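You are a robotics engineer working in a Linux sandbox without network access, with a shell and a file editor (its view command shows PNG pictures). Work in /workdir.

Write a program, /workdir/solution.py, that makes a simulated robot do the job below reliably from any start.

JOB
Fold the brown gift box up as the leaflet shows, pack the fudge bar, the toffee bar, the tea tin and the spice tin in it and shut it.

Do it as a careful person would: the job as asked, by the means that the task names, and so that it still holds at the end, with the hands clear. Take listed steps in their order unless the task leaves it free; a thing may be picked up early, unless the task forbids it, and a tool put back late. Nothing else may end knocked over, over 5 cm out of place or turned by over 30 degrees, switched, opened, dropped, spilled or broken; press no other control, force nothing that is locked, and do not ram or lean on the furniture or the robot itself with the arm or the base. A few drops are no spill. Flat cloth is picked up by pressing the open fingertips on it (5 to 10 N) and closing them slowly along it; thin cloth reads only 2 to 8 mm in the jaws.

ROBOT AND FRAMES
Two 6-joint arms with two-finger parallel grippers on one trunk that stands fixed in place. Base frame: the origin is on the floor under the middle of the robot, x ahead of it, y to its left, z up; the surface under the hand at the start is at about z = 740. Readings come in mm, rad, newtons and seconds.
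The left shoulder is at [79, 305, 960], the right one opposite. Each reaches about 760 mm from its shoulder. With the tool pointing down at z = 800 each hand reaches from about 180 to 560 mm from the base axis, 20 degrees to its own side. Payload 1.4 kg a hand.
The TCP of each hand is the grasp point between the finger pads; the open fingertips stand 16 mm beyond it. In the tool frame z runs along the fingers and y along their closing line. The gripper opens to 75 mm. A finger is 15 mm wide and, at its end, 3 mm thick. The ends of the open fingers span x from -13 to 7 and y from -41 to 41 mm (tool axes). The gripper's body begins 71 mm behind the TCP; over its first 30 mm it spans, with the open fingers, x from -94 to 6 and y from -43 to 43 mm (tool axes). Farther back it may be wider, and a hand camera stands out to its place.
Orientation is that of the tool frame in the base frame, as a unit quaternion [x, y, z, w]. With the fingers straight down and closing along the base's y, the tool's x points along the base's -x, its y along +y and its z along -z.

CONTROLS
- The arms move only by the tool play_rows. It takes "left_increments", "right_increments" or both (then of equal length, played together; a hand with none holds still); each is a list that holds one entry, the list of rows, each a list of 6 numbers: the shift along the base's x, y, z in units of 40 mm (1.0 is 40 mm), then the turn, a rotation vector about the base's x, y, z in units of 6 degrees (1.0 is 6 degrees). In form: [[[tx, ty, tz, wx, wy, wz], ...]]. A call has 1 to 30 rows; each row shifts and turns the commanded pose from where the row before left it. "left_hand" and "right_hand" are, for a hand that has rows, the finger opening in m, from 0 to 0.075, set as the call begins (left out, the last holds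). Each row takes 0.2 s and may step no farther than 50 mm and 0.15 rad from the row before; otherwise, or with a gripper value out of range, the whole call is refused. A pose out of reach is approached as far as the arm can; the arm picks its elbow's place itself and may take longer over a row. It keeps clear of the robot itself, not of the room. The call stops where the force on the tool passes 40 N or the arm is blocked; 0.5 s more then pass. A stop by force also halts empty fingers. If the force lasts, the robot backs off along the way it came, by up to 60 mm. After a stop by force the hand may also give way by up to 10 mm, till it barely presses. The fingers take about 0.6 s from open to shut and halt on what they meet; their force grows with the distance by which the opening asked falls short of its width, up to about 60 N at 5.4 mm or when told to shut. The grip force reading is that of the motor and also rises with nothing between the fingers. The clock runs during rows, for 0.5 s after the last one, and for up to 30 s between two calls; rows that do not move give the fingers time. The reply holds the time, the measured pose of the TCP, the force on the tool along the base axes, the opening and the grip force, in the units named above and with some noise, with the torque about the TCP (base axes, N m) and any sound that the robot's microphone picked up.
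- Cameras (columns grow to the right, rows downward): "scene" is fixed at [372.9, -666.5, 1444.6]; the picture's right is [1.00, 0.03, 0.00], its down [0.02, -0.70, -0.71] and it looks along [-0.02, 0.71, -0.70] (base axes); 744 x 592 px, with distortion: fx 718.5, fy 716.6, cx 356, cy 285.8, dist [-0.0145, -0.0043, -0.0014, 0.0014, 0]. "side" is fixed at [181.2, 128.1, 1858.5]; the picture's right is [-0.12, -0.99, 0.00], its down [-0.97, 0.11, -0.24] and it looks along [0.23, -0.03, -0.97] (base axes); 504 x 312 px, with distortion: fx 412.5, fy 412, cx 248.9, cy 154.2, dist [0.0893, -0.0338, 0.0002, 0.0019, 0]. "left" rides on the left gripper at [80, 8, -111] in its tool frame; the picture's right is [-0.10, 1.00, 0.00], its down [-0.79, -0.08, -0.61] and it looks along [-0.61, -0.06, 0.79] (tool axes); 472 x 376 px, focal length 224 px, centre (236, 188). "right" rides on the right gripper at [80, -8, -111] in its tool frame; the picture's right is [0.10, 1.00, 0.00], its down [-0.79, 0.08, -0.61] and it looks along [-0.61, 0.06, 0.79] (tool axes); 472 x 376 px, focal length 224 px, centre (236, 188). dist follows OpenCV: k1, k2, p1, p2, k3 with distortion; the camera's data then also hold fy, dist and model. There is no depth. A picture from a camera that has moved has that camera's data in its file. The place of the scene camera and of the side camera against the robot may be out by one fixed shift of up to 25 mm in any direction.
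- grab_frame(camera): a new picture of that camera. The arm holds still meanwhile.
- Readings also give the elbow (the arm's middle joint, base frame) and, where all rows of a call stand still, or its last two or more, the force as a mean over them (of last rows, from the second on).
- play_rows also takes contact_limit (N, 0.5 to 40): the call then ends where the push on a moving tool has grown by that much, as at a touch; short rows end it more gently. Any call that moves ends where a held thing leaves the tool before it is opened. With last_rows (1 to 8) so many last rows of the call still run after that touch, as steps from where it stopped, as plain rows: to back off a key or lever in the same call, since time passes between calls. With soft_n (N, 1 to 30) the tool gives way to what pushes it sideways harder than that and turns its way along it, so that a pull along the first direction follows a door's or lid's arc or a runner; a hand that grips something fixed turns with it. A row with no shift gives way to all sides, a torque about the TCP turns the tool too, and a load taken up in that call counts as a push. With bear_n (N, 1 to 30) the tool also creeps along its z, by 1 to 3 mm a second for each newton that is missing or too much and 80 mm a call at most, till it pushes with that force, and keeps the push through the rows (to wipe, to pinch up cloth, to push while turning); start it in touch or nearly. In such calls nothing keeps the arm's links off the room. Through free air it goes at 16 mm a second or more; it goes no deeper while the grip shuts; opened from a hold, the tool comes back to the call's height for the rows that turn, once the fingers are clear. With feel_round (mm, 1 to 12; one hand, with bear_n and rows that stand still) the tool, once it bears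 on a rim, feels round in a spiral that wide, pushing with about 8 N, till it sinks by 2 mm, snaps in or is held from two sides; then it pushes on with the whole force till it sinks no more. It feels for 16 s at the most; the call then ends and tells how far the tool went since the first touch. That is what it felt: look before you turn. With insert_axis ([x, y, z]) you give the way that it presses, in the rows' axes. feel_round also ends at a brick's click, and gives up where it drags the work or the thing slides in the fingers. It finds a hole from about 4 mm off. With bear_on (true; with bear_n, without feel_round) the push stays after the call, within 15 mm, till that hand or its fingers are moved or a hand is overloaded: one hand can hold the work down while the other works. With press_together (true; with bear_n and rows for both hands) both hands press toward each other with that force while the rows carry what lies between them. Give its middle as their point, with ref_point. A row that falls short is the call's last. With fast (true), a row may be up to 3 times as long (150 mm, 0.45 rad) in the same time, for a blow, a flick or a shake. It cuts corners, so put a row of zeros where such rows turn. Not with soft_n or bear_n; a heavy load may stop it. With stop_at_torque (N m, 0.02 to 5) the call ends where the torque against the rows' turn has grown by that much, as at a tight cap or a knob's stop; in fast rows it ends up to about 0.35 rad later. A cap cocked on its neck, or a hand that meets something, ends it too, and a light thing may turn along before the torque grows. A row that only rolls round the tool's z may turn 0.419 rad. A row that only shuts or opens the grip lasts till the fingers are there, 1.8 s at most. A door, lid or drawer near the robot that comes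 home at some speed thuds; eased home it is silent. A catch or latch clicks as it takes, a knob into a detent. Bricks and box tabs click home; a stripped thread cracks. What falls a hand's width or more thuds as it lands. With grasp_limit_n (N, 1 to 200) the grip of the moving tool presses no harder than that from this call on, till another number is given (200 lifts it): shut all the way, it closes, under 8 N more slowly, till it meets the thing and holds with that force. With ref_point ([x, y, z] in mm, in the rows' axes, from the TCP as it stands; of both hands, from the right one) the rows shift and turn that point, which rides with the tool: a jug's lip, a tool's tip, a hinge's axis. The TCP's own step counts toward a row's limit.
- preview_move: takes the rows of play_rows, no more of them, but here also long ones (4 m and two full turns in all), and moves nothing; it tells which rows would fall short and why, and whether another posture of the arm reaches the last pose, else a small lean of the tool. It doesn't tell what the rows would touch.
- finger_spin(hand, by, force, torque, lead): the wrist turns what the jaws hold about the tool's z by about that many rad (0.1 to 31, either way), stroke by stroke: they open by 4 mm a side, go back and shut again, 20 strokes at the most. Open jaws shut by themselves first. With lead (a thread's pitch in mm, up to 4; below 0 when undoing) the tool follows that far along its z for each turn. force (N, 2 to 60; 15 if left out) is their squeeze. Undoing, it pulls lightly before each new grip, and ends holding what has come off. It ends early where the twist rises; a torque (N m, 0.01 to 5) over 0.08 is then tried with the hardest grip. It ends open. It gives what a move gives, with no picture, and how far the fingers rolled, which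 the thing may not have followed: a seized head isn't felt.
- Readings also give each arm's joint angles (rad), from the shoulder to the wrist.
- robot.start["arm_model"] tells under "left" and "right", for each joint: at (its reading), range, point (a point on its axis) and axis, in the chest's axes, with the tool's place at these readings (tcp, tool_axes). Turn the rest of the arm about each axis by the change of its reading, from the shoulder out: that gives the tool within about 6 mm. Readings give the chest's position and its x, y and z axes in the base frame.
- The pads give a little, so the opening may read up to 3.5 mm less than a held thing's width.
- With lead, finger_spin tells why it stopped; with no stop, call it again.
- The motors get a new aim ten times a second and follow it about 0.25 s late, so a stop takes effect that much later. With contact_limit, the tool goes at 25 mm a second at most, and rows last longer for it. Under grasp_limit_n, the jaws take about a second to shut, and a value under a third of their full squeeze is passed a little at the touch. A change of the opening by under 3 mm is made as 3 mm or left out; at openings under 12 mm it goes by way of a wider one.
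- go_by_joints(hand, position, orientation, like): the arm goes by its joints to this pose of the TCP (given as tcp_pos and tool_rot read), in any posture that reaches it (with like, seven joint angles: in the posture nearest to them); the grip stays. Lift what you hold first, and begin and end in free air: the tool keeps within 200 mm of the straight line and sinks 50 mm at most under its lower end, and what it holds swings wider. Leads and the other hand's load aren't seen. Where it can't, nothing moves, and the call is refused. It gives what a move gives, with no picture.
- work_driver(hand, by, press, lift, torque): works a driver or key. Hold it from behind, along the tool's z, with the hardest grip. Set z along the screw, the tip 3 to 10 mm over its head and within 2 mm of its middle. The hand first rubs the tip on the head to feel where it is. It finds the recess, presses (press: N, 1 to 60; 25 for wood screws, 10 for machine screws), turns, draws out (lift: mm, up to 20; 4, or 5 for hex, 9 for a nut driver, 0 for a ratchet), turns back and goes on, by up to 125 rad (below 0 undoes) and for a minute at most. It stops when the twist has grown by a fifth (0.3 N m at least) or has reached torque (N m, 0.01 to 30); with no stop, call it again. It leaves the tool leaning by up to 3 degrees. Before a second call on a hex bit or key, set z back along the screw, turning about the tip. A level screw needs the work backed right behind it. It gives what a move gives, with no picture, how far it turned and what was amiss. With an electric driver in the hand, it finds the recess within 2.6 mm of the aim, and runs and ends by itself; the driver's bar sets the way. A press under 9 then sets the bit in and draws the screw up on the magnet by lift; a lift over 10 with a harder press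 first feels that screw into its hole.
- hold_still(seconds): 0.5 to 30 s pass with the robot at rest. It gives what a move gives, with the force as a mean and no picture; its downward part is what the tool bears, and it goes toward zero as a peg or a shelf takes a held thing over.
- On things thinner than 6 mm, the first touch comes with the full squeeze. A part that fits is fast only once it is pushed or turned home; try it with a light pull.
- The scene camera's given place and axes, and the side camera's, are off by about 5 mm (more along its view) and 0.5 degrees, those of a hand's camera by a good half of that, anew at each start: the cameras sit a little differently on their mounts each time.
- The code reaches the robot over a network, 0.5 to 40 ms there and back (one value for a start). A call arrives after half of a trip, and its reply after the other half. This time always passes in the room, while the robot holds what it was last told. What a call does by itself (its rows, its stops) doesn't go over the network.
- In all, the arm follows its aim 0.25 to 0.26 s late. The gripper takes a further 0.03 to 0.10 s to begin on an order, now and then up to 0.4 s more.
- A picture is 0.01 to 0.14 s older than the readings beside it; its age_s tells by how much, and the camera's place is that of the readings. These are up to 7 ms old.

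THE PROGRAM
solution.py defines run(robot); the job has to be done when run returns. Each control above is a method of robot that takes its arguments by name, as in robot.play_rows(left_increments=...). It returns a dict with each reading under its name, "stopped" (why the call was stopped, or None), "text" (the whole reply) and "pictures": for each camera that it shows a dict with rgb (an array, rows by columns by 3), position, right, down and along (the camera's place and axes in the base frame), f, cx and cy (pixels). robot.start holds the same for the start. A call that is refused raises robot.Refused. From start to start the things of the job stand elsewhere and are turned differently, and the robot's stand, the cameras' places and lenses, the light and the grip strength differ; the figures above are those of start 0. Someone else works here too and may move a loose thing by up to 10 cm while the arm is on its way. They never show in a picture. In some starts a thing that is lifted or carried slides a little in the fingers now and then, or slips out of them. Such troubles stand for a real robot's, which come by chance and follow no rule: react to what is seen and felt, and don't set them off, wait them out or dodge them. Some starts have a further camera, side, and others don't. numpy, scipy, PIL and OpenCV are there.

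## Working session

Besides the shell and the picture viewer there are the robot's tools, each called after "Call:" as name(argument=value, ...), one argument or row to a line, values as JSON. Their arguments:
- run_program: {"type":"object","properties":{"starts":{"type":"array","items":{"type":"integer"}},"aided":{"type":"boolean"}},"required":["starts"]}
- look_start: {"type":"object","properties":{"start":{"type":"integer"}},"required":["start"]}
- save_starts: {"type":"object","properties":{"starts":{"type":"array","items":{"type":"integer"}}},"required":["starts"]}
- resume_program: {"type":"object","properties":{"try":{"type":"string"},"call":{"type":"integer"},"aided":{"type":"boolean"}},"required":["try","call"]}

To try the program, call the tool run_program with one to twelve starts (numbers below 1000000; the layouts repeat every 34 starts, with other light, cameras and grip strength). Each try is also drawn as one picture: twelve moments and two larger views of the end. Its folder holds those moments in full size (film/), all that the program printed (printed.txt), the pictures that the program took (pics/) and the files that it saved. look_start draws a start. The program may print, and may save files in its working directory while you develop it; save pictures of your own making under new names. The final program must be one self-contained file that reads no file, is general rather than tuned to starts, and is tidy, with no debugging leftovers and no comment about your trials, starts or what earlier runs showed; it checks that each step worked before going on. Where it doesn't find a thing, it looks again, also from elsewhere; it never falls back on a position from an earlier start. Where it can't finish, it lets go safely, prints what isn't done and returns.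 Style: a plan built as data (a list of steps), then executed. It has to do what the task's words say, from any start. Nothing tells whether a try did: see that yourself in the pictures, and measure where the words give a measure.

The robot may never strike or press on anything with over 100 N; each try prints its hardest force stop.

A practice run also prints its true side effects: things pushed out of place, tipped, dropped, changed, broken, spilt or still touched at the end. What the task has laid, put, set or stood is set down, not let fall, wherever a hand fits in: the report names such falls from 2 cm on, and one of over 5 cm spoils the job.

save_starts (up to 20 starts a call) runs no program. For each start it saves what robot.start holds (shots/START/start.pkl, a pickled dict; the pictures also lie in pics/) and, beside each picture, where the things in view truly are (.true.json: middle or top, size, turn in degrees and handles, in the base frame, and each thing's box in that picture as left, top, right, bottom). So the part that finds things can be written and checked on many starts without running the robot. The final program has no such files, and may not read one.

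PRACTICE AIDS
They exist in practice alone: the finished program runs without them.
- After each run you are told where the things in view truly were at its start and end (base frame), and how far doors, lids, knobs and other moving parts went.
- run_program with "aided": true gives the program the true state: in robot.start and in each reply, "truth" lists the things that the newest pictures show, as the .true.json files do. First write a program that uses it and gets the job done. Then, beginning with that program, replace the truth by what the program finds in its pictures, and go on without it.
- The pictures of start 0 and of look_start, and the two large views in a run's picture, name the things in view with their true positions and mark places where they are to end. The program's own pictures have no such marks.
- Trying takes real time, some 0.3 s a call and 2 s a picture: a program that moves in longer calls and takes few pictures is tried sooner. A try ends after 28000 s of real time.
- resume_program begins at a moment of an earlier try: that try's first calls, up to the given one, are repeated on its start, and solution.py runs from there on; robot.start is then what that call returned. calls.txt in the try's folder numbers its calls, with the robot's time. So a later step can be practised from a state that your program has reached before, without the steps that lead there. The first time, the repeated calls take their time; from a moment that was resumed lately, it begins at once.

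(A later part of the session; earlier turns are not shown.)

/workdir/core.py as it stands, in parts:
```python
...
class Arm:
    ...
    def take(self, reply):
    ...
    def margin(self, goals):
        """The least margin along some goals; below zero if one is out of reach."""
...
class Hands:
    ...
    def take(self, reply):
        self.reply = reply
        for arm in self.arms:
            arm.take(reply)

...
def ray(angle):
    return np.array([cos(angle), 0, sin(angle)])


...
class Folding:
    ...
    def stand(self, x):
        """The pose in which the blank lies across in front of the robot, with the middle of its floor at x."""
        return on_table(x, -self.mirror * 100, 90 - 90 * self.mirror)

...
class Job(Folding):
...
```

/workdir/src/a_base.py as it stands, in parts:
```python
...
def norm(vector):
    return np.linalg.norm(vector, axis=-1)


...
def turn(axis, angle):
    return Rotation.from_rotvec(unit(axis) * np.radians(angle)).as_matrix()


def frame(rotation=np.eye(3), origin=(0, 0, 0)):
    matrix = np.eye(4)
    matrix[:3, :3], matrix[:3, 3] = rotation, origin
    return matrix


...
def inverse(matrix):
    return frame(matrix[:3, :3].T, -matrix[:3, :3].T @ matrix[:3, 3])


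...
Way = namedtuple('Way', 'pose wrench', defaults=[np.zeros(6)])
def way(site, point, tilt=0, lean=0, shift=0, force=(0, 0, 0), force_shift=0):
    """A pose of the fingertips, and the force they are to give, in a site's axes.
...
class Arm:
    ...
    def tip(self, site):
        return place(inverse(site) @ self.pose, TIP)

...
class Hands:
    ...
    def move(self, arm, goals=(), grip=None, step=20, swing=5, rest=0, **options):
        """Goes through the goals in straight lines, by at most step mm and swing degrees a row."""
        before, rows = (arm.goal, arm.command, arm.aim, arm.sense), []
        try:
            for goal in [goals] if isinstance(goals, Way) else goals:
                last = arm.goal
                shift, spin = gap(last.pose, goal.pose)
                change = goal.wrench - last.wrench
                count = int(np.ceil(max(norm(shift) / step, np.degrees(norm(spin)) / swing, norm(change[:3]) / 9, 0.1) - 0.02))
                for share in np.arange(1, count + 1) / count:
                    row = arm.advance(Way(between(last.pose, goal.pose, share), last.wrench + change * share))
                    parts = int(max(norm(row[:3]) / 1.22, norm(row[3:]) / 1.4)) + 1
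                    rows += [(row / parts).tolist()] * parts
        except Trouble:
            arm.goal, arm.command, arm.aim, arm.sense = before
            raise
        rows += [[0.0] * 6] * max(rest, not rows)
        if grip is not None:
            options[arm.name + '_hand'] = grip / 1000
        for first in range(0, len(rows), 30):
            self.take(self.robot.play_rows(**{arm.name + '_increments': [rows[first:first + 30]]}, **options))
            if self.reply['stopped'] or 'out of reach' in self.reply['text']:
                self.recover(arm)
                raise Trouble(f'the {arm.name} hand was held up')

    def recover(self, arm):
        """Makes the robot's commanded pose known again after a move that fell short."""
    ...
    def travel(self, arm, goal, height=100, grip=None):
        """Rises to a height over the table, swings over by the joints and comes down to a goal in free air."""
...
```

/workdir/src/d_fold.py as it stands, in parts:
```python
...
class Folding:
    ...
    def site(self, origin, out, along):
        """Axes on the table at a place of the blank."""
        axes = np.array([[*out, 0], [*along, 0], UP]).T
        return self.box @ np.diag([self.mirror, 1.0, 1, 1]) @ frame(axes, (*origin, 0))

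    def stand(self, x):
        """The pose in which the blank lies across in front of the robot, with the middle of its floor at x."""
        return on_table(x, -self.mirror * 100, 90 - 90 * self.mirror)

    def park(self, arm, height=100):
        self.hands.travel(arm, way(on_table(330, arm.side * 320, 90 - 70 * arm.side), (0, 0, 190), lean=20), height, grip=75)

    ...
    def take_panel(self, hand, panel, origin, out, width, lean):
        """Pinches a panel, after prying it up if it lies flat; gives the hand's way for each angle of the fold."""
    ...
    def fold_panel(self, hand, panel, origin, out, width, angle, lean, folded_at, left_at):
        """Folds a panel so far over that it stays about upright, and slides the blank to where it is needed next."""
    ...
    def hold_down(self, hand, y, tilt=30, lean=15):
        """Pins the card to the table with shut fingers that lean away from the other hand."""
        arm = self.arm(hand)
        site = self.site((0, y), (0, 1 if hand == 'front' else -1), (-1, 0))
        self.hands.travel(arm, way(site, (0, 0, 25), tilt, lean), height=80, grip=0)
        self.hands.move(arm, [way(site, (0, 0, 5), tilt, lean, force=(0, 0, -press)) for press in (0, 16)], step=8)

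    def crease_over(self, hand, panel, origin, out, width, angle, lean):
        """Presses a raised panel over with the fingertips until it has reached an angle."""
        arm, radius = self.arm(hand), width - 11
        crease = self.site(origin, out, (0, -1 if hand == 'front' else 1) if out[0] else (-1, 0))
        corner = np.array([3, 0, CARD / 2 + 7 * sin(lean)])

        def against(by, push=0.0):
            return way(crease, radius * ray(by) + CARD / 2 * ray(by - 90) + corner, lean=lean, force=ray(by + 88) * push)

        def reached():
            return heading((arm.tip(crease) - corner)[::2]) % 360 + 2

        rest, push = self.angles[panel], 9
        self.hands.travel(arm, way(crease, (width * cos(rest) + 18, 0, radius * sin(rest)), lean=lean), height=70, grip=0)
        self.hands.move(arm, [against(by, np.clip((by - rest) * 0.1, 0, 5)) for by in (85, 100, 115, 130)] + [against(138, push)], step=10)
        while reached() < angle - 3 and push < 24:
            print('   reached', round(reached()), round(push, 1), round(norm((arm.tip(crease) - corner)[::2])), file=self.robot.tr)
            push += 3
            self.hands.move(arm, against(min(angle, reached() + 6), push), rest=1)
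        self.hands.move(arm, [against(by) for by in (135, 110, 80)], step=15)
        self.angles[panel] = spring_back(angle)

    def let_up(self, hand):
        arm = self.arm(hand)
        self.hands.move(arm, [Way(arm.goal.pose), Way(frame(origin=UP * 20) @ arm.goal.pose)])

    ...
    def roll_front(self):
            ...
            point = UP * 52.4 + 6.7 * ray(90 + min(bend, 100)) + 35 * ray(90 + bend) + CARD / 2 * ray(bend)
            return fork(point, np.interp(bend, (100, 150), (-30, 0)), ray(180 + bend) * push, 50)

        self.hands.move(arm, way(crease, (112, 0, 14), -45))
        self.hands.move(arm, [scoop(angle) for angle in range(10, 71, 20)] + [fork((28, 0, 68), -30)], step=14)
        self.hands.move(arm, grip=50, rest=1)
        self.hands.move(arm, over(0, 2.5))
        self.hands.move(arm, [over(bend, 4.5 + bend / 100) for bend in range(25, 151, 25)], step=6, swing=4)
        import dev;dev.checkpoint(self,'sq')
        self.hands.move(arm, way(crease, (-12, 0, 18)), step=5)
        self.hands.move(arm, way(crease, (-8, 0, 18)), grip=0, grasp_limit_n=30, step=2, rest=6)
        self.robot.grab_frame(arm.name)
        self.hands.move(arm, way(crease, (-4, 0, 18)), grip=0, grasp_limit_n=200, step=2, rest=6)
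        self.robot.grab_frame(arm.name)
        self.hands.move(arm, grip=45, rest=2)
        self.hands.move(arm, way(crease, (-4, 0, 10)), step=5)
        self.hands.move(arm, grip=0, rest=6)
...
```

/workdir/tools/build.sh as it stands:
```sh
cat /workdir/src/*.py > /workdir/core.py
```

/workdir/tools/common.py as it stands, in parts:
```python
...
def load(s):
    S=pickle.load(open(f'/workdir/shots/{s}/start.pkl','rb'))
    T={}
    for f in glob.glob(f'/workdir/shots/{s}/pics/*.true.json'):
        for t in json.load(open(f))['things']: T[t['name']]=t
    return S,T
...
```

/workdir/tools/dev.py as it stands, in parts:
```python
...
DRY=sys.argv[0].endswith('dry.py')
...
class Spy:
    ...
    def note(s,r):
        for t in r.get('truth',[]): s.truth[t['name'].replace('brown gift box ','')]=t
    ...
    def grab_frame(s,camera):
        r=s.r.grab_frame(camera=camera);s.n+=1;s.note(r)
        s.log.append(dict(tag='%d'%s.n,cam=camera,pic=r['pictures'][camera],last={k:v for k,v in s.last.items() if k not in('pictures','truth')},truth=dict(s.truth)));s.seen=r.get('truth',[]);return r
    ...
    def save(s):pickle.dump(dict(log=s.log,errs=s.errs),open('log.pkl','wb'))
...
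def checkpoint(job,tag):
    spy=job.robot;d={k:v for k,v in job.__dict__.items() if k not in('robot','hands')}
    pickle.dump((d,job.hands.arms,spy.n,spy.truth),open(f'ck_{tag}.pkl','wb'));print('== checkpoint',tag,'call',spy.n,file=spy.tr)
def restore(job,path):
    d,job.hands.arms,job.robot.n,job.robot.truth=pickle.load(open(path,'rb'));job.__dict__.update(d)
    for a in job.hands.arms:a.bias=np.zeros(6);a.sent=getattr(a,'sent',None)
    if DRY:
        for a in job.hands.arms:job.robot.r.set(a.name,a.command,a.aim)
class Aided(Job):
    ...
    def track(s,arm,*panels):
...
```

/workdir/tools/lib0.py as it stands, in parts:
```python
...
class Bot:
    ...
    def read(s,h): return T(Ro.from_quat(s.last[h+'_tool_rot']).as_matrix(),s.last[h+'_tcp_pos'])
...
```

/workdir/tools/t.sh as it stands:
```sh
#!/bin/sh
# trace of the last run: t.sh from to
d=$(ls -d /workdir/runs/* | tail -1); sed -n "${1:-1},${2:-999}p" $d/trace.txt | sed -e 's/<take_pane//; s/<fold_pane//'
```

```bash
cd /workdir; sh tools/t.sh
```

```text
191 t248  r e0,7,2 F-4,-2,3 w50 B:(381,-98,741,0,0) fw:88 iw:45 lbe:88 lfe:90 ls:90 rbe:84 rfe:90 rs:90 wt:90
192 t250  r e0,1,5 F1,-3,9 w18 iw:78 wt:86
      [89.0, 86.2, 77.8] [381.0, -164.0, 769.0] 18.0 33.7 [-9.3  0.3 19.4]
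193 t252  r e-1,-1,2 F0,0,0 w11 fw:90 iw:101 wt:78 stopped in row 4 (right hand): the held thing left the tool; the commanded pose is now the measured one
      [89.6, 78.3, 100.8] [381.0, -171.0, 769.0] 11.4 0.0 [-4.8  1.2 15.9]
195 t254  r e0,0,0 F0,0,-1 w22 
      [89.6, 78.3, 100.8] [381.0, -171.0, 769.0] 22.4 0.1 [-4.4  1.4 15.9]
196 t256  r e-2,-1,-2 F0,0,-2 w22 
      [89.6, 78.3, 100.8] [381.0, -171.0, 769.0] 22.4 0.1 [-3.   1.5 64.5]
197 t257  r e-1,0,0 F0,-1,-1 w3 
      [89.6, 78.3, 100.8] [381.0, -171.0, 769.0] 2.8 0.0 [-3.6  0.6 66.4]
198 t258  r e0,0,0 F0,0,2 w3 iw:99 wt:80 heard: click, click
      [89.5, 80.4, 98.6] [381.0, -171.0, 768.0] 2.8 0.1 [-4.   0.4 54.1]
199 t259  r e0,0,1 F3,1,12 w3 wt:82
      [89.5, 81.7, 97.5] [381.0, -171.0, 768.0] 2.8 0.2 [-3.7 -0.2 54.3]
200 t260  r e0,0,1 F0,0,14 w3 iw:93 wt:86
      [89.5, 85.9, 93.3] [381.0, -171.0, 768.0] 3.0 0.6 [-4.  -0.3 53.9]
201 t261  r e0,1,1 F1,0,20 w3 iw:89 wt:90
      [89.5, 90.3, 88.9] [381.0, -171.0, 767.0] 2.8 0.1 [-4.6 -0.3 53.6]
202 t262  r e-1,0,0 F1,1,25 w3 iw:86 wt:93
      [89.5, 92.7, 86.5] [381.0, -171.0, 767.0] 2.8 0.4 [-4.4  0.7 52.8]
203 t263  r e0,-1,-1 F-3,-1,-1 w3 
      [89.5, 92.7, 86.5] [381.0, -171.0, 767.0] 2.8 0.1 [-3.  -0.3 79. ]
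204 t265 let_up:411 l e56,-80,79 F4,-4,-4 w0 
   look 
      [89.5, 92.7, 86.5] [381.0, -171.0, 767.0] 2.8 0.0 [-3.9 -0.  79.2]
```

```bash
cd /workdir
python - <<'E'
import re
p='/workdir/src/d_fold.py';s=open(p).read()
i=s.index("        import dev;dev.checkpoint(self,'sq')")
s=s[:i]+'''
    def lock_front(self):
        """Squeezes the inner wall against the front wall and presses its tabs down into their slots."""
        arm, crease, move = self.arm('front'), self.site((0, -79.1), (0, -1), (-1, 0)), self.hands.move
        move(arm, way(crease, (-12, 0, 18)), step=5)
        move(arm, way(crease, (-5, 0, 14)), grip=7, grasp_limit_n=200, step=3, rest=4)
        move(arm, grip=24)
        move(arm, way(crease, (-4, 0, 66)), step=15)
        move(arm, grip=3)
        move(arm, [way(crease, (-4, 0, 54), force=(0, 0, -press)) for press in (0, 22)], step=5, rest=2)
        move(arm, [way(crease, (-4, 0, height)) for height in (54, 80)])

    def raise_lid(self):
        """Folds the flap, and lifts the lid by it far enough for a finger to get behind it."""
        self.hold_down('front', -10)
        arm, bent = self.arm('lid'), self.take_panel('lid', 'flap', (0, 278.2), (0, 1), 41.8, 0)
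        self.hands.move(arm, [bent(by) for by in np.linspace(90, 132, 4)], swing=6, rest=1)
        self.track(arm)
        crease = self.site((0, 79.1), (0, 1), (-1, 0))
        self.hands.move(arm, [Way(crease @ frame(turn((0, -1, 0), angle)) @ inverse(crease) @ bent(max(132 - 2 * angle, 72), 0).pose)
                              for angle in range(0, 71, 10)], swing=7, rest=1)
        self.hands.move(arm, grip=30)
        self.hands.move(arm, Way(arm.goal.pose @ frame(origin=(0, 0, -40))))
'''
s=s.replace("            print('   reached', round(reached()), round(push, 1), round(norm((arm.tip(crease) - corner)[::2])), file=self.robot.tr)\n","")
open(p,'w').write(s)
p='/workdir/src/a_base.py';s=open(p).read()
s=s.replace("""                self.recover(arm)
""","""                for each in self.arms:
                    self.recover(each)
""")
open(p,'w').write(s)
E
cat runs/036_start13/solution.py runs/027_start13/solution.py; cat tools/vis0.py tools/calrun.py
cat > solution.py <<'E'
import sys; sys.path.insert(0,'/workdir/tools')
from dev import *
def run(robot):
    j=Aided(robot)
    try:
        restore(j,'/workdir/runs/037_start13/ck_sq.pkl')
        j.lock_front();j.let_up('lid');j.park(j.arm('front'));checkpoint(j,'e')
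        for n,s in(('near wing',-1),('far wing',1)):
            j.fold_panel('lid',n,(s*79.5,218),(s,0),42.5,120,0,385,385)
        checkpoint(j,'f')
        j.hands.travel(j.arm('lid'),way(j.site((60,260),(1,0),(0,1)),(0,0,80),lean=20))
        j.track(j.arm('lid'))
        j.hold_down('front',145,30,0)
        for n,s in(('far wing',1),('near wing',-1)):
            j.crease_over('lid',n,(s*79.5,225),(s,0),42.5,170,20)
        j.let_up('front');j.track(j.arm('lid'));checkpoint(j,'g')
        j.raise_lid();j.track(j.arm('lid'));checkpoint(j,'h')
    finally:j.robot.save()
E
sh tools/build.sh; python tools/dry.py 13
```

```text
import sys; sys.path.insert(0,'/workdir/tools')
from dev import *
def run(robot):
    j=Aided(robot)
    try:
        restore(j,'/workdir/runs/035_start13/ck_b2.pkl')
        j.crease_over('front','far side',(84,-30),(1,0),51.4,160,30)
        j.track(j.arm('front'))
        for s in(1,-1):j.fold_ear('front',s,-1)
        j.let_up('lid');j.hands.travel(j.arm('lid'),way(j.site((0,140),(1,0),(0,1)),(0,0,80),lean=30),70)
        j.track(j.arm('lid'))
        j.hold_down('front',-10)
        for s in(1,-1):j.fold_ear('lid',s,1)
        j.park(j.arm('lid'));j.let_up('front');checkpoint(j,'c')
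        j.lift_front();checkpoint(j,'d');j.roll_front();j.park(j.arm('front'));j.let_up('lid');j.track(j.arm('front'));checkpoint(j,'e')
    finally:j.robot.save()
import sys; sys.path.insert(0,'/workdir/tools')
from dev import *
def run(robot):
    j=Aided(robot)
    try:
        j.cal()
        for a in j.hands.arms:j.park(a)
        j.bring_blank(372)
        j.fold_panel('lid','near side',(-84,35),(-1,0),51.4,140,28,342,370);j.park(j.arm('lid'));checkpoint(j,'a')
        j.fold_panel('front','far side',(84,-20),(1,0),51.4,145,0,370,390);checkpoint(j,'b')
        j.hold_down('lid',150)
        for s in(1,-1):j.fold_ear('front',s,-1)
        j.hold_down('front',-160);j.let_up('lid')
        for s in(1,-1):j.fold_ear('lid',s,1)
        j.park(j.arm('lid'));j.let_up('front');checkpoint(j,'c')
        j.raise_front();checkpoint(j,'d');j.roll_front();j.let_up('lid');j.park(j.arm('front'));j.track(j.arm('front'));checkpoint(j,'e')
    finally:j.robot.save()
import numpy as np,cv2
from lib0 import *
from scipy.ndimage import map_coordinates as mc
TH=2.7
half=[(0,-184.7),(28,-184.7),(29.5,-187.5),(61.5,-187.5),(63,-184.7),(78,-184.7),(81,-130.1),(85.5,-130.1),(86,-134),(122,-134),(133,-114),(133,-76),(135.4,-76),(135.4,76),(133,76),(133,114),(122,133),(86,133),None,(79.5,135),(86,137),(96,143),(105,152),(114,165),(122,182),(122,254),(79.5,270),(79.5,278),(74,278),(63,320),(0,320)]
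def samples(step=5):
    P=[];N=[];K=[]
    def seg(a,b,k,m=2.5):
        a=np.array(a,float);b=np.array(b,float);L=np.linalg.norm(b-a)
        if L<7:return
        d=(b-a)/L
        for t in np.linspace(m,L-m,max(1,int(L/step))):
            for s in(1,-1):
                p=a+d*t;P.append([s*p[0],p[1],TH]);N.append([s*d[1],-d[0],0]);K.append(k)
    for a,b in zip(half,half[1:]):
        if a and b: seg(a,b,0)
    seg((28,-72.3),(64,-72.3),1);seg((85,-80),(85,-129),1);seg((85,80),(85,129),1)
    for a,b in [((84,-74),(84,74)),((0,79.1),(82,79.1)),((0,130.1),(78,130.1)),((0,-79.1),(24,-79.1)),((79.5,138),(79.5,268)),((0,278.2),(72,278.2)),((88,75.8),(131,75.8)),((88,-75.8),(131,-75.8))]: seg(a,b,2)
    return np.array(P),np.array(N),np.array(K)
SP,SN,SK=samples()
def campose(c): 
    R=np.stack([c['right'],c['down'],c['along']],1);return T(Ro.from_matrix(R).as_matrix(),c['position'])
def pix(c,P):
    z=np.maximum(P[...,2],1);x=P[...,0]/z;y=P[...,1]/z
    if 'dist' in c:
        k1,k2,p1,p2,k3=c['dist'];r=x*x+y*y;g=1+k1*r+k2*r*r+k3*r**3
        x,y=x*g+2*p1*x*y+p2*(r+2*x*x),y*g+p1*(r+2*y*y)+2*p2*x*y
    return np.stack([c['cx']+c['f']*x-.5,c['cy']+c.get('fy',c['f'])*y-.5],-1)
def feats(c):
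    l=np.log(cv2.GaussianBlur(c['rgb'].astype(np.float32),(0,0),.8)+4)
    ch=2.6*l[...,1]-1.6*l[...,0]-l[...,2];sat=l[...,0]-l[...,2]
    bad=(cv2.GaussianBlur(sat,(0,0),1.5)<.3).astype(np.uint8)
    bad=cv2.dilate(cv2.morphologyEx(bad,cv2.MORPH_OPEN,np.ones((5,5))),np.ones((5,5)))
    return ch,l[...,1],bad.astype(np.float32)
def fit(c,M,ranges=(30,22,14,9,6,4,4),sel=None):
    """M: box->camera"""
    ch,lum,bad=feats(c);M0=M.copy()
    for R in ranges:
        P=SP.copy();eye=inv(M)[:3,3]
        P[(SK==0)&(((eye-P)*SN).sum(1)>0),2]=0
        Q=ap(M,P);u=pix(c,Q);D=np.cross(SN,[0,0,1.])
        t=pix(c,ap(M,P+D))-u;t/=np.linalg.norm(t,axis=1)[:,None]+1e-9;n=t[:,::-1]*[1,-1]
        sc=((pix(c,ap(M,P+SN))-u)*n).sum(1);n*=np.sign(sc)[:,None];sc=abs(sc)
        ok=(Q[:,2]>30)&(u[:,0]>3)&(u[:,1]>3)&(u[:,0]<ch.shape[1]-4)&(u[:,1]<ch.shape[0]-4)&((SK<2)|(R<10))
        if sel is not None: ok&=sel
        I=np.nonzero(ok)[0];w=8;s=np.arange(-R-w,R+w+1)
        g=u[I,None,None]+n[I,None,None]*s[None,:,None,None]+t[I,None,None]*np.arange(-2,3)[None,None,:,None]*1.2
        get=lambda im: mc(im,[g[...,1],g[...,0]],order=1,mode='nearest').mean(2)
        a,L,B=get(ch),get(lum),get(bad)
        win=lambda x: np.lib.stride_tricks.sliding_window_view(x,2*w+1,1)
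        x=np.arange(-w,w+1);sg=3 if R>10 else 1.5
        k=-x*np.exp(-x*x/2/sg**2);k/=k[k>0].sum()
        r0=win(a)@k/.08
        sg=np.clip(sc[I]*1.8,1,3)[:,None];k=(x*x/sg**2-1)*np.exp(-x*x/2/sg**2);k-=k.mean(1,keepdims=True);k/=np.abs(k).sum(1,keepdims=True)/2
        r1=np.einsum('nsk,nk->ns',win(L),k)
        r=np.where(SK[I,None]==0,r0,r1/np.where(SK[I,None]==1,.25,.04))
        r[win(B)[...,w-3:w+4].max(2)>.3]=0
        j=(r*(1-.3*(np.arange(-R,R+1)/R)**2)).argmax(1);good=(j>0)&(j<2*R);j=np.clip(j,1,2*R-1);ii=np.arange(len(I))
        pk=r[ii,j];d=j-R+np.clip(.5*(r[ii,j-1]-r[ii,j+1])/np.minimum(r[ii,j-1]-2*pk+r[ii,j+1],-1e-6),-1,1)
        good&=(pk>.35)&(r[ii,j-1]!=0)&(r[ii,j+1]!=0)
        I=I[good];tg=u[I]+n[I]*d[good,None];wt=np.clip(pk[good],0,1)
        for it in range(6):
            Q=ap(M,P[I]);uu=pix(c,Q);e=((tg-uu)*n[I]).sum(1)
            G=np.stack([((pix(c,Q+v*.1)-uu)*n[I]).sum(1)*10 for v in np.eye(3)],1);c0=np.array([0,0,140.])
            J=np.c_[G,np.cross(Q-c0,G)];W=wt/(1+(e/max(.6,R/6))**2)
            d6=np.linalg.solve(J.T@(J*W[:,None])+np.diag([1]*3+[5e3]*3)*R*R*.01,J.T@(W*e))
            Rr=Ro.from_rotvec(d6[3:]).as_matrix();M=T(Rr,c0-Rr@c0+d6[:3])@M
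    return M,dict(I=I,e=e,mm=e/sc[I],n=int((abs(e)<1).sum()),of=int(ok.sum()),tg=tg)
def draw(c,M,k=1):
    im=cv2.resize(c['rgb'][...,::-1],None,fx=k,fy=k)
    for u in pix(c,ap(M,SP)):
        if abs(u).max()<1e4: cv2.circle(im,tuple(int(round(v)) for v in (u+.5)*k-.5),0,(255,0,0),-1)
    return im
from lib1 import *
import os
def calrun(robot):
    """truth-based calibration, cached per start"""
    key='/workdir/tmp/cal_%d_%d.pkl'%tuple(np.round(np.array(robot.start['left_tcp_pos'][:2])*10))
    b=Bot(robot)
    if os.path.exists(key):return key,b
    B=tbox(b,740);D=[];home=dict(b.cmd)
    park={h:T(frame([0,0,-1],[-1,-.5*g,0]),[300,g*430,960]) for h,g in zip(H,(1,-1))}
    b.move(**park,step=45)
    for h,g in zip(H,(1,-1)):
        k=b.kin[h];base=np.array([60,300*g,740.]);q=b.q(h)
        c=min((ap(B,[0,Y,0]) for Y in range(-40,130,20)),key=lambda p:abs(np.linalg.norm(p-base)-430));r=unit(c-base);t=np.cross([0,0,1],r)
        for out,side,spin,dist in[(15,0,0,230),(15,25,-50,230),(40,20,-90,220),(20,-20,-70,230),(45,-15,0,230),(20,-25,60,220),(40,0,95,230),(20,20,60,200)]:
            R=frame(r*np.tan(np.radians(out))+t*np.tan(np.radians(side))-[0,0,1],-r)@rot([0,0,1],spin)
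            G=T(R,c-R@(np.array([80,0,-111])+dist*np.array([-sd(15),0,cd(15)])));G[2,3]=max(G[2,3],830)
            qq,e=k.ik(G,q)
            if e>1:continue
            q=qq;b.move(**{h:G},step=45,turn=8,rest=1);p=b.snap(h);C=campose(p)
            M,inf=fit(p,inv(C)@B) if type(robot).__name__!='Fake' else (inv(C)@B,dict(n=99,of=99))
            print(h,inf['n'],inf['of'],end='; ')
            if inf['n']>50:D.append((h,{n:v for n,v in b.last.items() if n!='truth'},C,B@inv(M)))
        b.move(**{h:park[h]},step=45,turn=8)
    if type(robot).__name__=='Fake':key='/workdir/tmp/fake.pkl'
    pickle.dump(D,open(key,'wb'));return key,b
def cbot(robot):
    key,b0=calrun(robot);st=robot.start
    class R:
        start={**b0.last,'arm_model':st['arm_model'],'truth':st['truth']}
        def __getattr__(s,n):return getattr(robot,n)
    b=CBot(R(),key);b.cmd=b0.cmd;b.B=tbox(b,740);print(b.x);return b
WARN lock_fron:469 arms 1 right finger finger
WARN lock_fron:470 arms 5 right body finger
WARN lock_fron:471 arms 10 right body finger
WARN lock_fron:472 arms 13 right finger finger
WARN lock_fron:474 arms 17 right body finger
WARN lock_fron:475 arms 21 right body finger
WARN let_up:411 arms 23 left finger finger
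WARN travel:287<park arms 1 right finger finger
time 77Traceback (most recent call last):
  File "/workdir/tools/dry.py", line 37, in <module>
    try:solution.run(F)
        ~~~~~~~~~~~~^^^
  File "/workdir/solution.py", line 17, in run
    j.raise_lid();j.track(j.arm('lid'));checkpoint(j,'h')
    ~~~~~~~~~~~^^
  File "/workdir/core.py", line 484, in raise_lid
    self.hands.move(arm, [Way(crease @ frame(turn((0, -1, 0), angle)) @ inverse(crease) @ bent(max(132 - 2 * angle, 72), 0).pose)
    ~~~~~~~~~~~~~~~^^^^^^^^^^^^^^^^^^^^^^^^^^^^^^^^^^^^^^^^^^^^^^^^^^^^^^^^^^^^^^^^^^^^^^^^^^^^^^^^^^^^^^^^^^^^^^^^^^^^^^^^^^^^^^
                          for angle in range(0, 71, 10)], swing=7, rest=1)
                          ^^^^^^^^^^^^^^^^^^^^^^^^^^^^^^^^^^^^^^^^^^^^^^^^
  File "/workdir/core.py", line 246, in move
    row = arm.advance(Way(between(last.pose, goal.pose, share), last.wrench + change * share))
  File "/workdir/core.py", line 214, in advance
    raise Trouble(f'the {self.name} hand cannot reach')
core.Trouble: the left hand cannot reach
```

```bash
cd /workdir; cat > tmp/scan3.py <<'E'
import sys;sys.path[:0]=['/workdir/tools','/workdir']
from core import *
from common import load
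class R: start=load(13)[0]
j=Job(R);j.mirror=1;j.box=j.stand(385);arm=j.arm('lid')
def lid(beta):return j.box@frame(turn((1,0,0),beta),(0,79.1,1.35))
for s in(-1,1):
  for fam in(1,-1):
    for lean in(0,20,35,50,65,80,90):
        site=lid(46)@frame(np.array([[s,0,0],[0,fam,0],[0,0,1.]]).T,(s*79.5,160,0))
        print(s,fam,lean,[round(arm.margin([way(site,28*ray(by),by-90,lean*fam)])) for by in range(0,141,20)])
print('flap',[[round(arm.margin([way(lid(b)@frame(np.array([[0,1,0],[-1,0,0],[0,0,1.]]).T,(0,199,0)),25*ray(by),by-90)])) for by in range(0,141,20)] for b in(46,20,0)])
for hand in('front','lid'):
 arm=j.arm(hand);crease=j.site((0,79.1),(0,1),(-1,0));al=1 if hand=='lid' else -1
 for Y in(-20,20):
  for lean in(35,45,55):
    held=way(j.site((-84,Y),(-1,0),(0,al)),(0,0,36),0,-al*lean)
    print(hand,Y,lean,[round(arm.margin([Way(crease@frame(turn((0,1,0),a))@inverse(crease)@held.pose)])) for a in range(0,101,20)])
E
python tmp/scan3.py
```

```text
-1 1 0 [-100, -15, 4, 6, -100, -100, -100, -100]
-1 1 20 [-17, -8, 4, 23, 11, -100, -100, -100]
-1 1 35 [-8, -5, 9, 30, 26, 10, -100, -100]
-1 1 50 [-100, 0, 20, 40, 39, 25, 13, 2]
-1 1 65 [-100, 11, 29, 43, 50, 39, 30, 23]
-1 1 80 [-100, 7, 27, 38, 47, 54, 49, 45]
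-1 1 90 [-100, -100, 18, 36, 42, 47, 49, 47]
-1 -1 0 [-100, -100, -100, -100, -100, -100, -100, -100]
-1 -1 20 [-100, -9, -100, -100, -100, -100, -100, -100]
-1 -1 35 [-100, 5, 14, -100, -100, -100, -100, -100]
-1 -1 50 [-3, 15, 26, 11, -100, -100, -100, -100]
-1 -1 65 [10, 21, 29, 21, 6, -100, -100, -100]
-1 -1 80 [23, 31, 33, 30, 12, -100, -100, -100]
-1 -1 90 [32, 40, 39, 36, 16, -100, -100, -100]
1 1 0 [-100, -100, -100, -100, -100, -100, 10, 25]
1 1 20 [-100, -100, -100, -100, -100, -100, 34, 40]
1 1 35 [-100, -100, -100, -100, -100, 13, 45, 33]
1 1 50 [-100, -100, -100, -100, -100, 26, 42, 26]
1 1 65 [-100, -100, -100, -100, 16, 36, 36, 19]
1 1 80 [7, 7, 14, 23, 33, 44, 29, 11]
1 1 90 [36, 36, 37, 40, 44, 43, 24, 3]
1 -1 0 [-100, -100, -100, -100, -100, -100, -100, 13]
1 -1 20 [-100, -100, -100, -100, -100, -100, 9, 28]
1 -1 35 [-100, -100, -100, -100, -100, 4, 18, 35]
1 -1 50 [-100, -100, -100, -100, -100, 11, 26, 42]
1 -1 65 [-100, -100, -100, -100, 2, 17, 32, 48]
1 -1 80 [-100, -100, -100, -100, 4, 21, 39, 54]
1 -1 90 [-100, -100, -100, -100, 4, 24, 44, 45]
flap [[39, 31, 19, 2, -100, -100, -100, -100], [20, 38, 45, 39, 28, 11, -100, -100], [-100, 21, 38, 57, 52, 41, 24, -100]]
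front -20 35 [35, 50, 33, 4, -100, -100]
front -20 45 [31, 45, 42, 16, -100, -100]
front -20 55 [29, 39, 51, 27, -100, -100]
front 20 35 [38, 49, 35, 5, -100, -100]
front 20 45 [33, 48, 46, 19, -100, -100]
front 20 55 [28, 41, 50, 31, -100, -100]
lid -20 35 [-100, -100, 27, 56, 46, 28]
lid -20 45 [-100, -100, 9, 43, 55, 34]
lid -20 55 [-100, -100, -100, 30, 56, 41]
lid 20 35 [-100, -100, 37, 50, 42, 27]
lid 20 45 [-100, -100, 22, 50, 49, 32]
lid 20 55 [-100, -100, 4, 39, 49, 39]
```

```bash
cd /workdir
python - <<'E'
p='/workdir/src/d_fold.py';s=open(p).read()
i=s.index("    def raise_lid")
s=s[:i]+'''    def raise_back(self):
        """Tips the tray onto its back wall, which the table thus folds up, and sets it down where both hands reach it."""
        arm, move = self.arm('front'), self.hands.move

        def held(angle, height=34, press=3):
            crease = self.site((0, 79.1), (0, 1), (-1, 0))
            grip = way(self.site((-84, 20), (-1, 0), (0, -1)), (0, 0, height), lean=50, force=(0, 0, -press))
            return Way(crease @ frame(turn((0, 1, 0), angle)) @ inverse(crease) @ grip.pose, grip.wrench)

        self.hands.travel(arm, held(0, 70, 0), height=80, grip=40)
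        move(arm, held(0, press=0))
        move(arm, grip=0, grasp_limit_n=200, rest=3)
        self.box = self.stand(385, 190)
        move(arm, [held(0, press=0), *[held(angle) for angle in range(0, 89, 11)]], swing=7, rest=4)
        self.track(arm)
        move(arm, [held(angle, press=1) for angle in range(77, -1, -11)], swing=7)
        self.box = self.stand(385, 30)
        move(arm, held(0, press=0))
        move(arm, grip=40, rest=2)
'''
s=s.replace("def stand(self, x):","def stand(self, x, aside=100):").replace("-self.mirror * 100,","-self.mirror * aside,")
open(p,'w').write(s)
E
cat > solution.py <<'E'
import sys; sys.path.insert(0,'/workdir/tools')
from dev import *
def run(robot):
    j=Aided(robot)
    try:
        restore(j,'/workdir/runs/037_start13/ck_sq.pkl')
        j.lock_front();j.let_up('lid');j.park(j.arm('front'));checkpoint(j,'e')
        for n,s in(('near wing',-1),('far wing',1)):
            j.fold_panel('lid',n,(s*79.5,218),(s,0),42.5,120,0,385,385)
        checkpoint(j,'f')
        j.hands.travel(j.arm('lid'),way(j.site((60,260),(1,0),(0,1)),(0,0,80),lean=20))
        j.track(j.arm('lid'))
        j.hold_down('front',145,30,0)
        for n,s in(('far wing',1),('near wing',-1)):
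            j.crease_over('lid',n,(s*79.5,225),(s,0),42.5,170,20)
        j.let_up('front');j.park(j.arm('front'));j.track(j.arm('lid'));checkpoint(j,'g')
        j.fold_panel('lid','flap',(0,278.2),(0,1),41.8,135,0,385,385);j.park(j.arm('lid'))
        j.raise_back();j.park(j.arm('front'));j.track(j.arm('lid'));checkpoint(j,'h')
    finally:j.robot.save()
E
sh tools/build.sh; python tools/dry.py 13 | grep -v "lock_fr\|let_up"
```

```text
WARN travel:287<park arms 1 right finger finger
time 106
```

Call:
resume_program(
  try="037_start13",
  call=190,
  aided=true,
)

```text
start 13: the program crashed; ended at 291 s after 36 calls; force stops 0; side effects: giftbox left dust is still touched; picture: runs/040_start13/film.png
truly, at the start (base frame, mm): brown gift box middle [456.0, 40.0, 741.0], turned -44.0 degrees; fudge bar middle [650.0, 379.0, 751.0], turned 25.0 degrees; brown gift box inside top [457.0, 41.0, 743.0], turned -44.0 degrees; toffee bar middle [365.0, -286.0, 751.0], turned 74.0 degrees; tea tin middle [437.0, 303.0, 751.0], turned -140.0 degrees; spice tin middle [550.0, -225.0, 751.0], turned 171.0 degrees; brown gift box inner wall middle [343.0, -77.0, 741.0], turned to -0.0 degrees (shut 90.0, open 0.0); brown gift box wall top middle [363.0, -57.0, 741.0], turned to -0.0 degrees (shut 90.0, open 0.0); brown gift box front wall middle [383.0, -36.0, 741.0], turned to -0.0 degrees (shut 90.0, open 0.0); brown gift box right front ear middle [462.0, -112.0, 741.0], turned to -0.0 degrees (shut 90.0, open 0.0); brown gift box left front ear middle [304.0, 40.0, 741.0], turned to -0.0 degrees (shut 90.0, open 0.0); brown gift box left side middle [377.0, 116.0, 741.0], turned to -0.0 degrees (shut 90.0, open 0.0); brown gift box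 right side middle [535.0, -36.0, 741.0], turned to -0.0 degrees (shut 90.0, open 0.0); brown gift box left back ear middle [449.0, 191.0, 741.0], turned to 0.0 degrees (shut 90.0, open 0.0); brown gift box back wall middle [528.0, 115.0, 741.0], turned to -0.0 degrees (shut 90.0, open 0.0); brown gift box left lid wing middle [528.0, 258.0, 741.0], turned to 0.0 degrees (shut 90.0, open 0.0)
truly, at the end (base frame, mm): brown gift box middle [401.0, -106.0, 742.0], turned -7.0 degrees; fudge bar middle [650.0, 379.0, 751.0], turned 25.0 degrees; brown gift box inside top [402.0, -104.0, 743.0], turned -7.0 degrees; toffee bar middle [364.0, -323.0, 751.0], turned 94.0 degrees; tea tin middle [434.0, 304.0, 751.0], turned -145.0 degrees; spice tin middle [551.0, -225.0, 751.0], turned 171.0 degrees; brown gift box left lid wing middle [327.0, 111.0, 746.0], turned to 13.5 degrees (shut 90.0, open 0.0); brown gift box lid middle [425.0, 97.0, 742.0], turned to -0.0 degrees (shut 90.0, open 0.0); brown gift box lid flap middle [436.0, 191.0, 742.0], turned to 0.2 degrees (shut 90.0, open 0.0); brown gift box left back ear middle [355.0, -24.0, 767.0], turned to 88.2 degrees (shut 90.0, open 0.0); brown gift box back wall middle [413.0, -2.0, 742.0], turned to -0.0 degrees (shut 90.0, open 0.0); brown gift box inner wall middle [391.0, -197.0, 802.0], turned to 41.4 degrees (shut 90.0, open 0.0); brown gift box wall top middle [389.0, -217.0, 784.0], turned to 51.8 degrees (shut 90.0, open 0.0); brown gift box right lid wing middle [523.0, 89.0, 742.0], turned to 0.2 degrees (shut 90.0, open 0.0); brown gift box left side middle [318.0, -96.0, 767.0], turned to 90.4 degrees (shut 90.0, open 0.0); brown gift box right back ear middle [465.0, -34.0, 767.0], turned to 83.8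 degrees (shut 90.0, open 0.0)
truly, parts that move: brown gift box inner wall turns from 90 (shut) to 0 (open) degrees: -0 at the start, -0 to 83.7 on the way, 41.4 at the end; brown gift box wall top turns from 90 (shut) to 0 (open) degrees: -0 at the start, -0 to 97.5 on the way, 51.8 at the end; brown gift box front wall turns from 90 (shut) to 0 (open) degrees: -0 at the start, -0 to 89.3 on the way, 49.8 at the end; brown gift box right front ear turns from 90 (shut) to 0 (open) degrees: -0 at the start, -0 to 89.6 on the way, 87.7 at the end; brown gift box left front ear turns from 90 (shut) to 0 (open) degrees: -0 at the start, -0 to 89.6 on the way, 88.6 at the end; brown gift box left side turns from 90 (shut) to 0 (open) degrees: -0 at the start, -0 to 90.4 on the way, 90.4 at the end; brown gift box right side turns from 90 (shut) to 0 (open) degrees: -0 at the start, -0 to 90.6 on the way, 90.6 at the end; brown gift box left back ear turns from 90 (shut) to 0 (open) degrees: 0 at the start, 0 to 88.3 on the way, 88.2 at the end
Traceback (most recent call last):
  File "solution.py", line 9, in run
    j.fold_panel('lid',n,(s*79.5,218),(s,0),42.5,120,0,385,385)
    ~~~~~~~~~~~~^^^^^^^^^^^^^^^^^^^^^^^^^^^^^^^^^^^^^^^^^^^^^^^
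  File "/workdir/core.py", line 371, in fold_panel
    arm, bent = self.arm(hand), self.take_panel(hand, panel, origin, out, width, lean)
                                ~~~~~~~~~~~~~~~^^^^^^^^^^^^^^^^^^^^^^^^^^^^^^^^^^^^^^^
  File "/workdir/core.py", line 359, in take_panel
    reach = self.pinch(arm, self.site(origin, out, along), width, lean)
  File "/workdir/core.py", line 344, in pinch
    raise Trouble('the panel is not between the fingers')
core.Trouble: the panel is not between the fingers
```

```bash
cd /workdir; sh tools/t.sh
```

```text
191 t248 lock_fron:469 r e0,7,2 F-4,-2,3 w50 B:(381,-98,741,0,0) fw:88 iw:45 lbe:88 lfe:90 ls:90 rbe:84 rfe:90 rs:90 wt:90
192 t250 lock_fron:470 r e0,4,6 F3,-2,8 w17 iw:84 wt:82
193 t251 lock_fron:471 r e0,6,3 F1,1,3 w24 iw:74 wt:84
194 t253 lock_fron:472 r e-3,1,1 F-1,0,-2 w24 fw:61 iw:44 rfe:88 wt:56
195 t254 lock_fron:473 r e-3,2,2 F0,0,-1 w4 fw:54
196 t256 lock_fron:474 r e-1,2,0 F2,1,22 w4 fw:49 iw:56 wt:65
197 t257 lock_fron:475 r e0,2,0 F2,0,-2 w4 iw:42 wt:52
198 t259 let_up:411 l e-5,2,-5 F0,1,-2 w0 
199 t262 travel:287<park r e-3,2,-1 F4,0,2 w75 
== checkpoint e call 199
200 t263 travel:286 l e-3,0,-2 F0,1,-2 w0 
201 t266 travel:287 l e0,0,-2 F0,0,2 w75 
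   look 
205 t268 take_pane:356 l e-2,1,-2 F0,-1,2 w75 
206 t269 pry:323 l e-1,2,1 F2,0,4 w75 
207 t270 pry:326 l e-1,1,1 F0,0,24 w75 
208 t271 pry:327 l e0,4,0 F-7,-1,23 w66 
209 t272 pry:331 l e-4,5,2 F-8,1,19 w65 llw:18
210 t274 pry:331 l e-4,7,2 F-7,0,20 w64 llw:30
211 t275 pry:332 l e-2,3,2 F2,-2,19 w69 llw:9
212 t276 pry:326 l e0,0,2 F1,-1,20 w75 
213 t277 pry:327 l e1,4,1 F-6,-1,22 w66 llw:12
214 t279 pry:331 l e-4,5,2 F-6,0,21 w62 llw:25
215 t281 pry:331 l e-7,6,2 F-5,0,20 w59 llw:38
216 t282 pry:331 l e-10,7,3 F-6,1,19 w51 llw:46
217 t284 pry:331 l e-16,8,4 F-9,2,18 w43 B:(383,-100,742,-1,0) llw:50
218 t284 pry:332 l e-17,5,5 F3,-2,16 w69 llw:23
219 t286 pry:333 l e-7,4,2 F3,-2,0 w75 B:(385,-100,742,-2,0)
   look 
223 t287 pinch:338 l e-2,2,-2 F3,-2,-1 w75 
224 t288 pinch:339 l e-2,3,-1 F-1,1,2 w75 
225 t290 pinch:340 l e0,4,0 F-3,2,2 w0 B:(401,-106,742,-7,0) llw:17
226 t291 pinch:342 l e-2,3,-4 F-2,1,3 w0 llw:14
```

```bash
cd /workdir; cat >> tools/dev.py <<'E'
def resync(job,path,n):
    """restore a checkpoint but go on from any later call n"""
    restore(job,path);job.robot.n=n
    if DRY:return
    job.hands.take(job.robot.start);job.robot.note(job.robot.start)
    for a in job.hands.arms:job.hands.recover(a)
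E
cat > solution.py <<'E'
import sys; sys.path.insert(0,'/workdir/tools')
from dev import *
def run(robot):
    j=Aided(robot)
    def move(*a,**k):
        try:j.hands.move(*a,**k)
        except Trouble:pass
    try:
        resync(j,'/workdir/runs/040_start13/ck_e.pkl',222)
        arm=j.arm('lid');j.track(arm);c=j.site((-79.5,218),(-1,0),(0,1))
        move(arm,[way(c,(12,0,12)),way(c,(21,0,9))]);move(arm,way(c,(21,0,4)))
        for g in(45,36,30,24,18,12,0):
            move(arm,grip=g,grasp_limit_n=200,rest=1);j.robot.grab_frame('left')
    finally:j.robot.save()
E
```

```text
(no output)
```

Call:
resume_program(
  try="040_start13",
  call=222,
  aided=true,
)

```text
start 13: the program ran to its end; ended at 299 s after 23 calls; force stops 0; side effects: none; picture: runs/041_start13/film.png
truly, at the start (base frame, mm): brown gift box middle [456.0, 40.0, 741.0], turned -44.0 degrees; fudge bar middle [650.0, 379.0, 751.0], turned 25.0 degrees; brown gift box inside top [457.0, 41.0, 743.0], turned -44.0 degrees; toffee bar middle [365.0, -286.0, 751.0], turned 74.0 degrees; tea tin middle [437.0, 303.0, 751.0], turned -140.0 degrees; spice tin middle [550.0, -225.0, 751.0], turned 171.0 degrees; brown gift box inner wall middle [343.0, -77.0, 741.0], turned to -0.0 degrees (shut 90.0, open 0.0); brown gift box wall top middle [363.0, -57.0, 741.0], turned to -0.0 degrees (shut 90.0, open 0.0); brown gift box front wall middle [383.0, -36.0, 741.0], turned to -0.0 degrees (shut 90.0, open 0.0); brown gift box right front ear middle [462.0, -112.0, 741.0], turned to -0.0 degrees (shut 90.0, open 0.0); brown gift box left front ear middle [304.0, 40.0, 741.0], turned to -0.0 degrees (shut 90.0, open 0.0); brown gift box left side middle [377.0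, 116.0, 741.0], turned to -0.0 degrees (shut 90.0, open 0.0); brown gift box right side middle [535.0, -36.0, 741.0], turned to -0.0 degrees (shut 90.0, open 0.0); brown gift box left back ear middle [449.0, 191.0, 741.0], turned to 0.0 degrees (shut 90.0, open 0.0); brown gift box back wall middle [528.0, 115.0, 741.0], turned to -0.0 degrees (shut 90.0, open 0.0); brown gift box left lid wing middle [528.0, 258.0, 741.0], turned to 0.0 degrees (shut 90.0, open 0.0)
truly, at the end (base frame, mm): brown gift box middle [398.0, -105.0, 742.0], turned -5.0 degrees; fudge bar middle [650.0, 379.0, 751.0], turned 25.0 degrees; brown gift box inside top [399.0, -103.0, 743.0], turned -5.0 degrees; toffee bar middle [364.0, -323.0, 751.0], turned 94.0 degrees; tea tin middle [434.0, 304.0, 751.0], turned -145.0 degrees; spice tin middle [551.0, -225.0, 751.0], turned 171.0 degrees; brown gift box left lid wing middle [321.0, 110.0, 751.0], turned to 29.4 degrees (shut 90.0, open 0.0); brown gift box lid middle [417.0, 98.0, 741.0], turned to 0.0 degrees (shut 90.0, open 0.0); brown gift box lid flap middle [426.0, 193.0, 742.0], turned to 0.2 degrees (shut 90.0, open 0.0); brown gift box left back ear middle [350.0, -24.0, 767.0], turned to 88.2 degrees (shut 90.0, open 0.0); brown gift box back wall middle [408.0, -1.0, 742.0], turned to -0.0 degrees (shut 90.0, open 0.0); brown gift box inner wall middle [390.0, -196.0, 802.0], turned to 41.5 degrees (shut 90.0, open 0.0); brown gift box wall top middle [388.0, -216.0, 784.0], turned to 51.8 degrees (shut 90.0, open 0.0); brown gift box right lid wing middle [516.0, 92.0, 742.0], turned to 0.2 degrees (shut 90.0, open 0.0); brown gift box right back ear middle [461.0, -32.0, 767.0], turned to 83.9 degrees (shut 90.0, open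 0.0); brown gift box left side middle [315.0, -98.0, 767.0], turned to 90.4 degrees (shut 90.0, open 0.0)
truly, parts that move: brown gift box inner wall turns from 90 (shut) to 0 (open) degrees: -0 at the start, -0 to 83.7 on the way, 41.5 at the end; brown gift box wall top turns from 90 (shut) to 0 (open) degrees: -0 at the start, -0 to 97.5 on the way, 51.8 at the end; brown gift box front wall turns from 90 (shut) to 0 (open) degrees: -0 at the start, -0 to 89.3 on the way, 49.8 at the end; brown gift box right front ear turns from 90 (shut) to 0 (open) degrees: -0 at the start, -0 to 89.6 on the way, 87.7 at the end; brown gift box left front ear turns from 90 (shut) to 0 (open) degrees: -0 at the start, -0 to 89.6 on the way, 88.6 at the end; brown gift box left side turns from 90 (shut) to 0 (open) degrees: -0 at the start, -0 to 90.4 on the way, 90.4 at the end; brown gift box right side turns from 90 (shut) to 0 (open) degrees: -0 at the start, -0 to 90.6 on the way, 90.6 at the end; brown gift box left back ear turns from 90 (shut) to 0 (open) degrees: 0 at the start, 0 to 88.3 on the way, 88.2 at the end
```

```bash
cd /workdir; sh tools/t.sh; python - <<'E'
import pickle,glob,cv2,numpy as np
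L=[l for l in pickle.load(open(sorted(glob.glob('runs/*'))[-1]+'/log.pkl','rb'))['log'] if l['cam']=='left'][2:8]
I=[cv2.resize(l['pic']['rgb'][100:220,150:320,::-1],None,fx=2.5,fy=2.5,interpolation=cv2.INTER_CUBIC) for l in L]
cv2.imwrite('tmp/m.png',np.vstack([np.hstack(I[:3]),np.hstack(I[3:])]))
E
```

```text
   look B:(385,-100,742,-2,0) fw:50 iw:42 lbe:88 lfe:89 llw:23 ls:90 rbe:84 rfe:88 rs:91 wt:52
228 t288  l e0,2,-1 F4,-3,-2 w75 
229 t289  l e-1,2,-1 F0,-1,2 w75 
230 t290  l e0,0,-1 F1,0,1 w45 
232 t291  l e0,1,1 F-2,0,5 w35 llw:26
234 t292  l e0,1,3 F0,0,4 w30 llw:29
236 t293  l e2,1,6 F-1,-2,8 w25 llw:34
238 t295  l e2,1,11 F-2,-1,11 w19 B:(386,-102,742,-3,0) llw:41
240 t296  l e17,0,25 F2,1,5 w8 B:(393,-103,742,-3,0) llw:59 stopped in row 1 (left hand): the held thing left the tool; the commanded pose is now the measured one
244 t299  l e0,1,2 F0,0,0 w0 B:(398,-105,742,-5,0) llw:29
```

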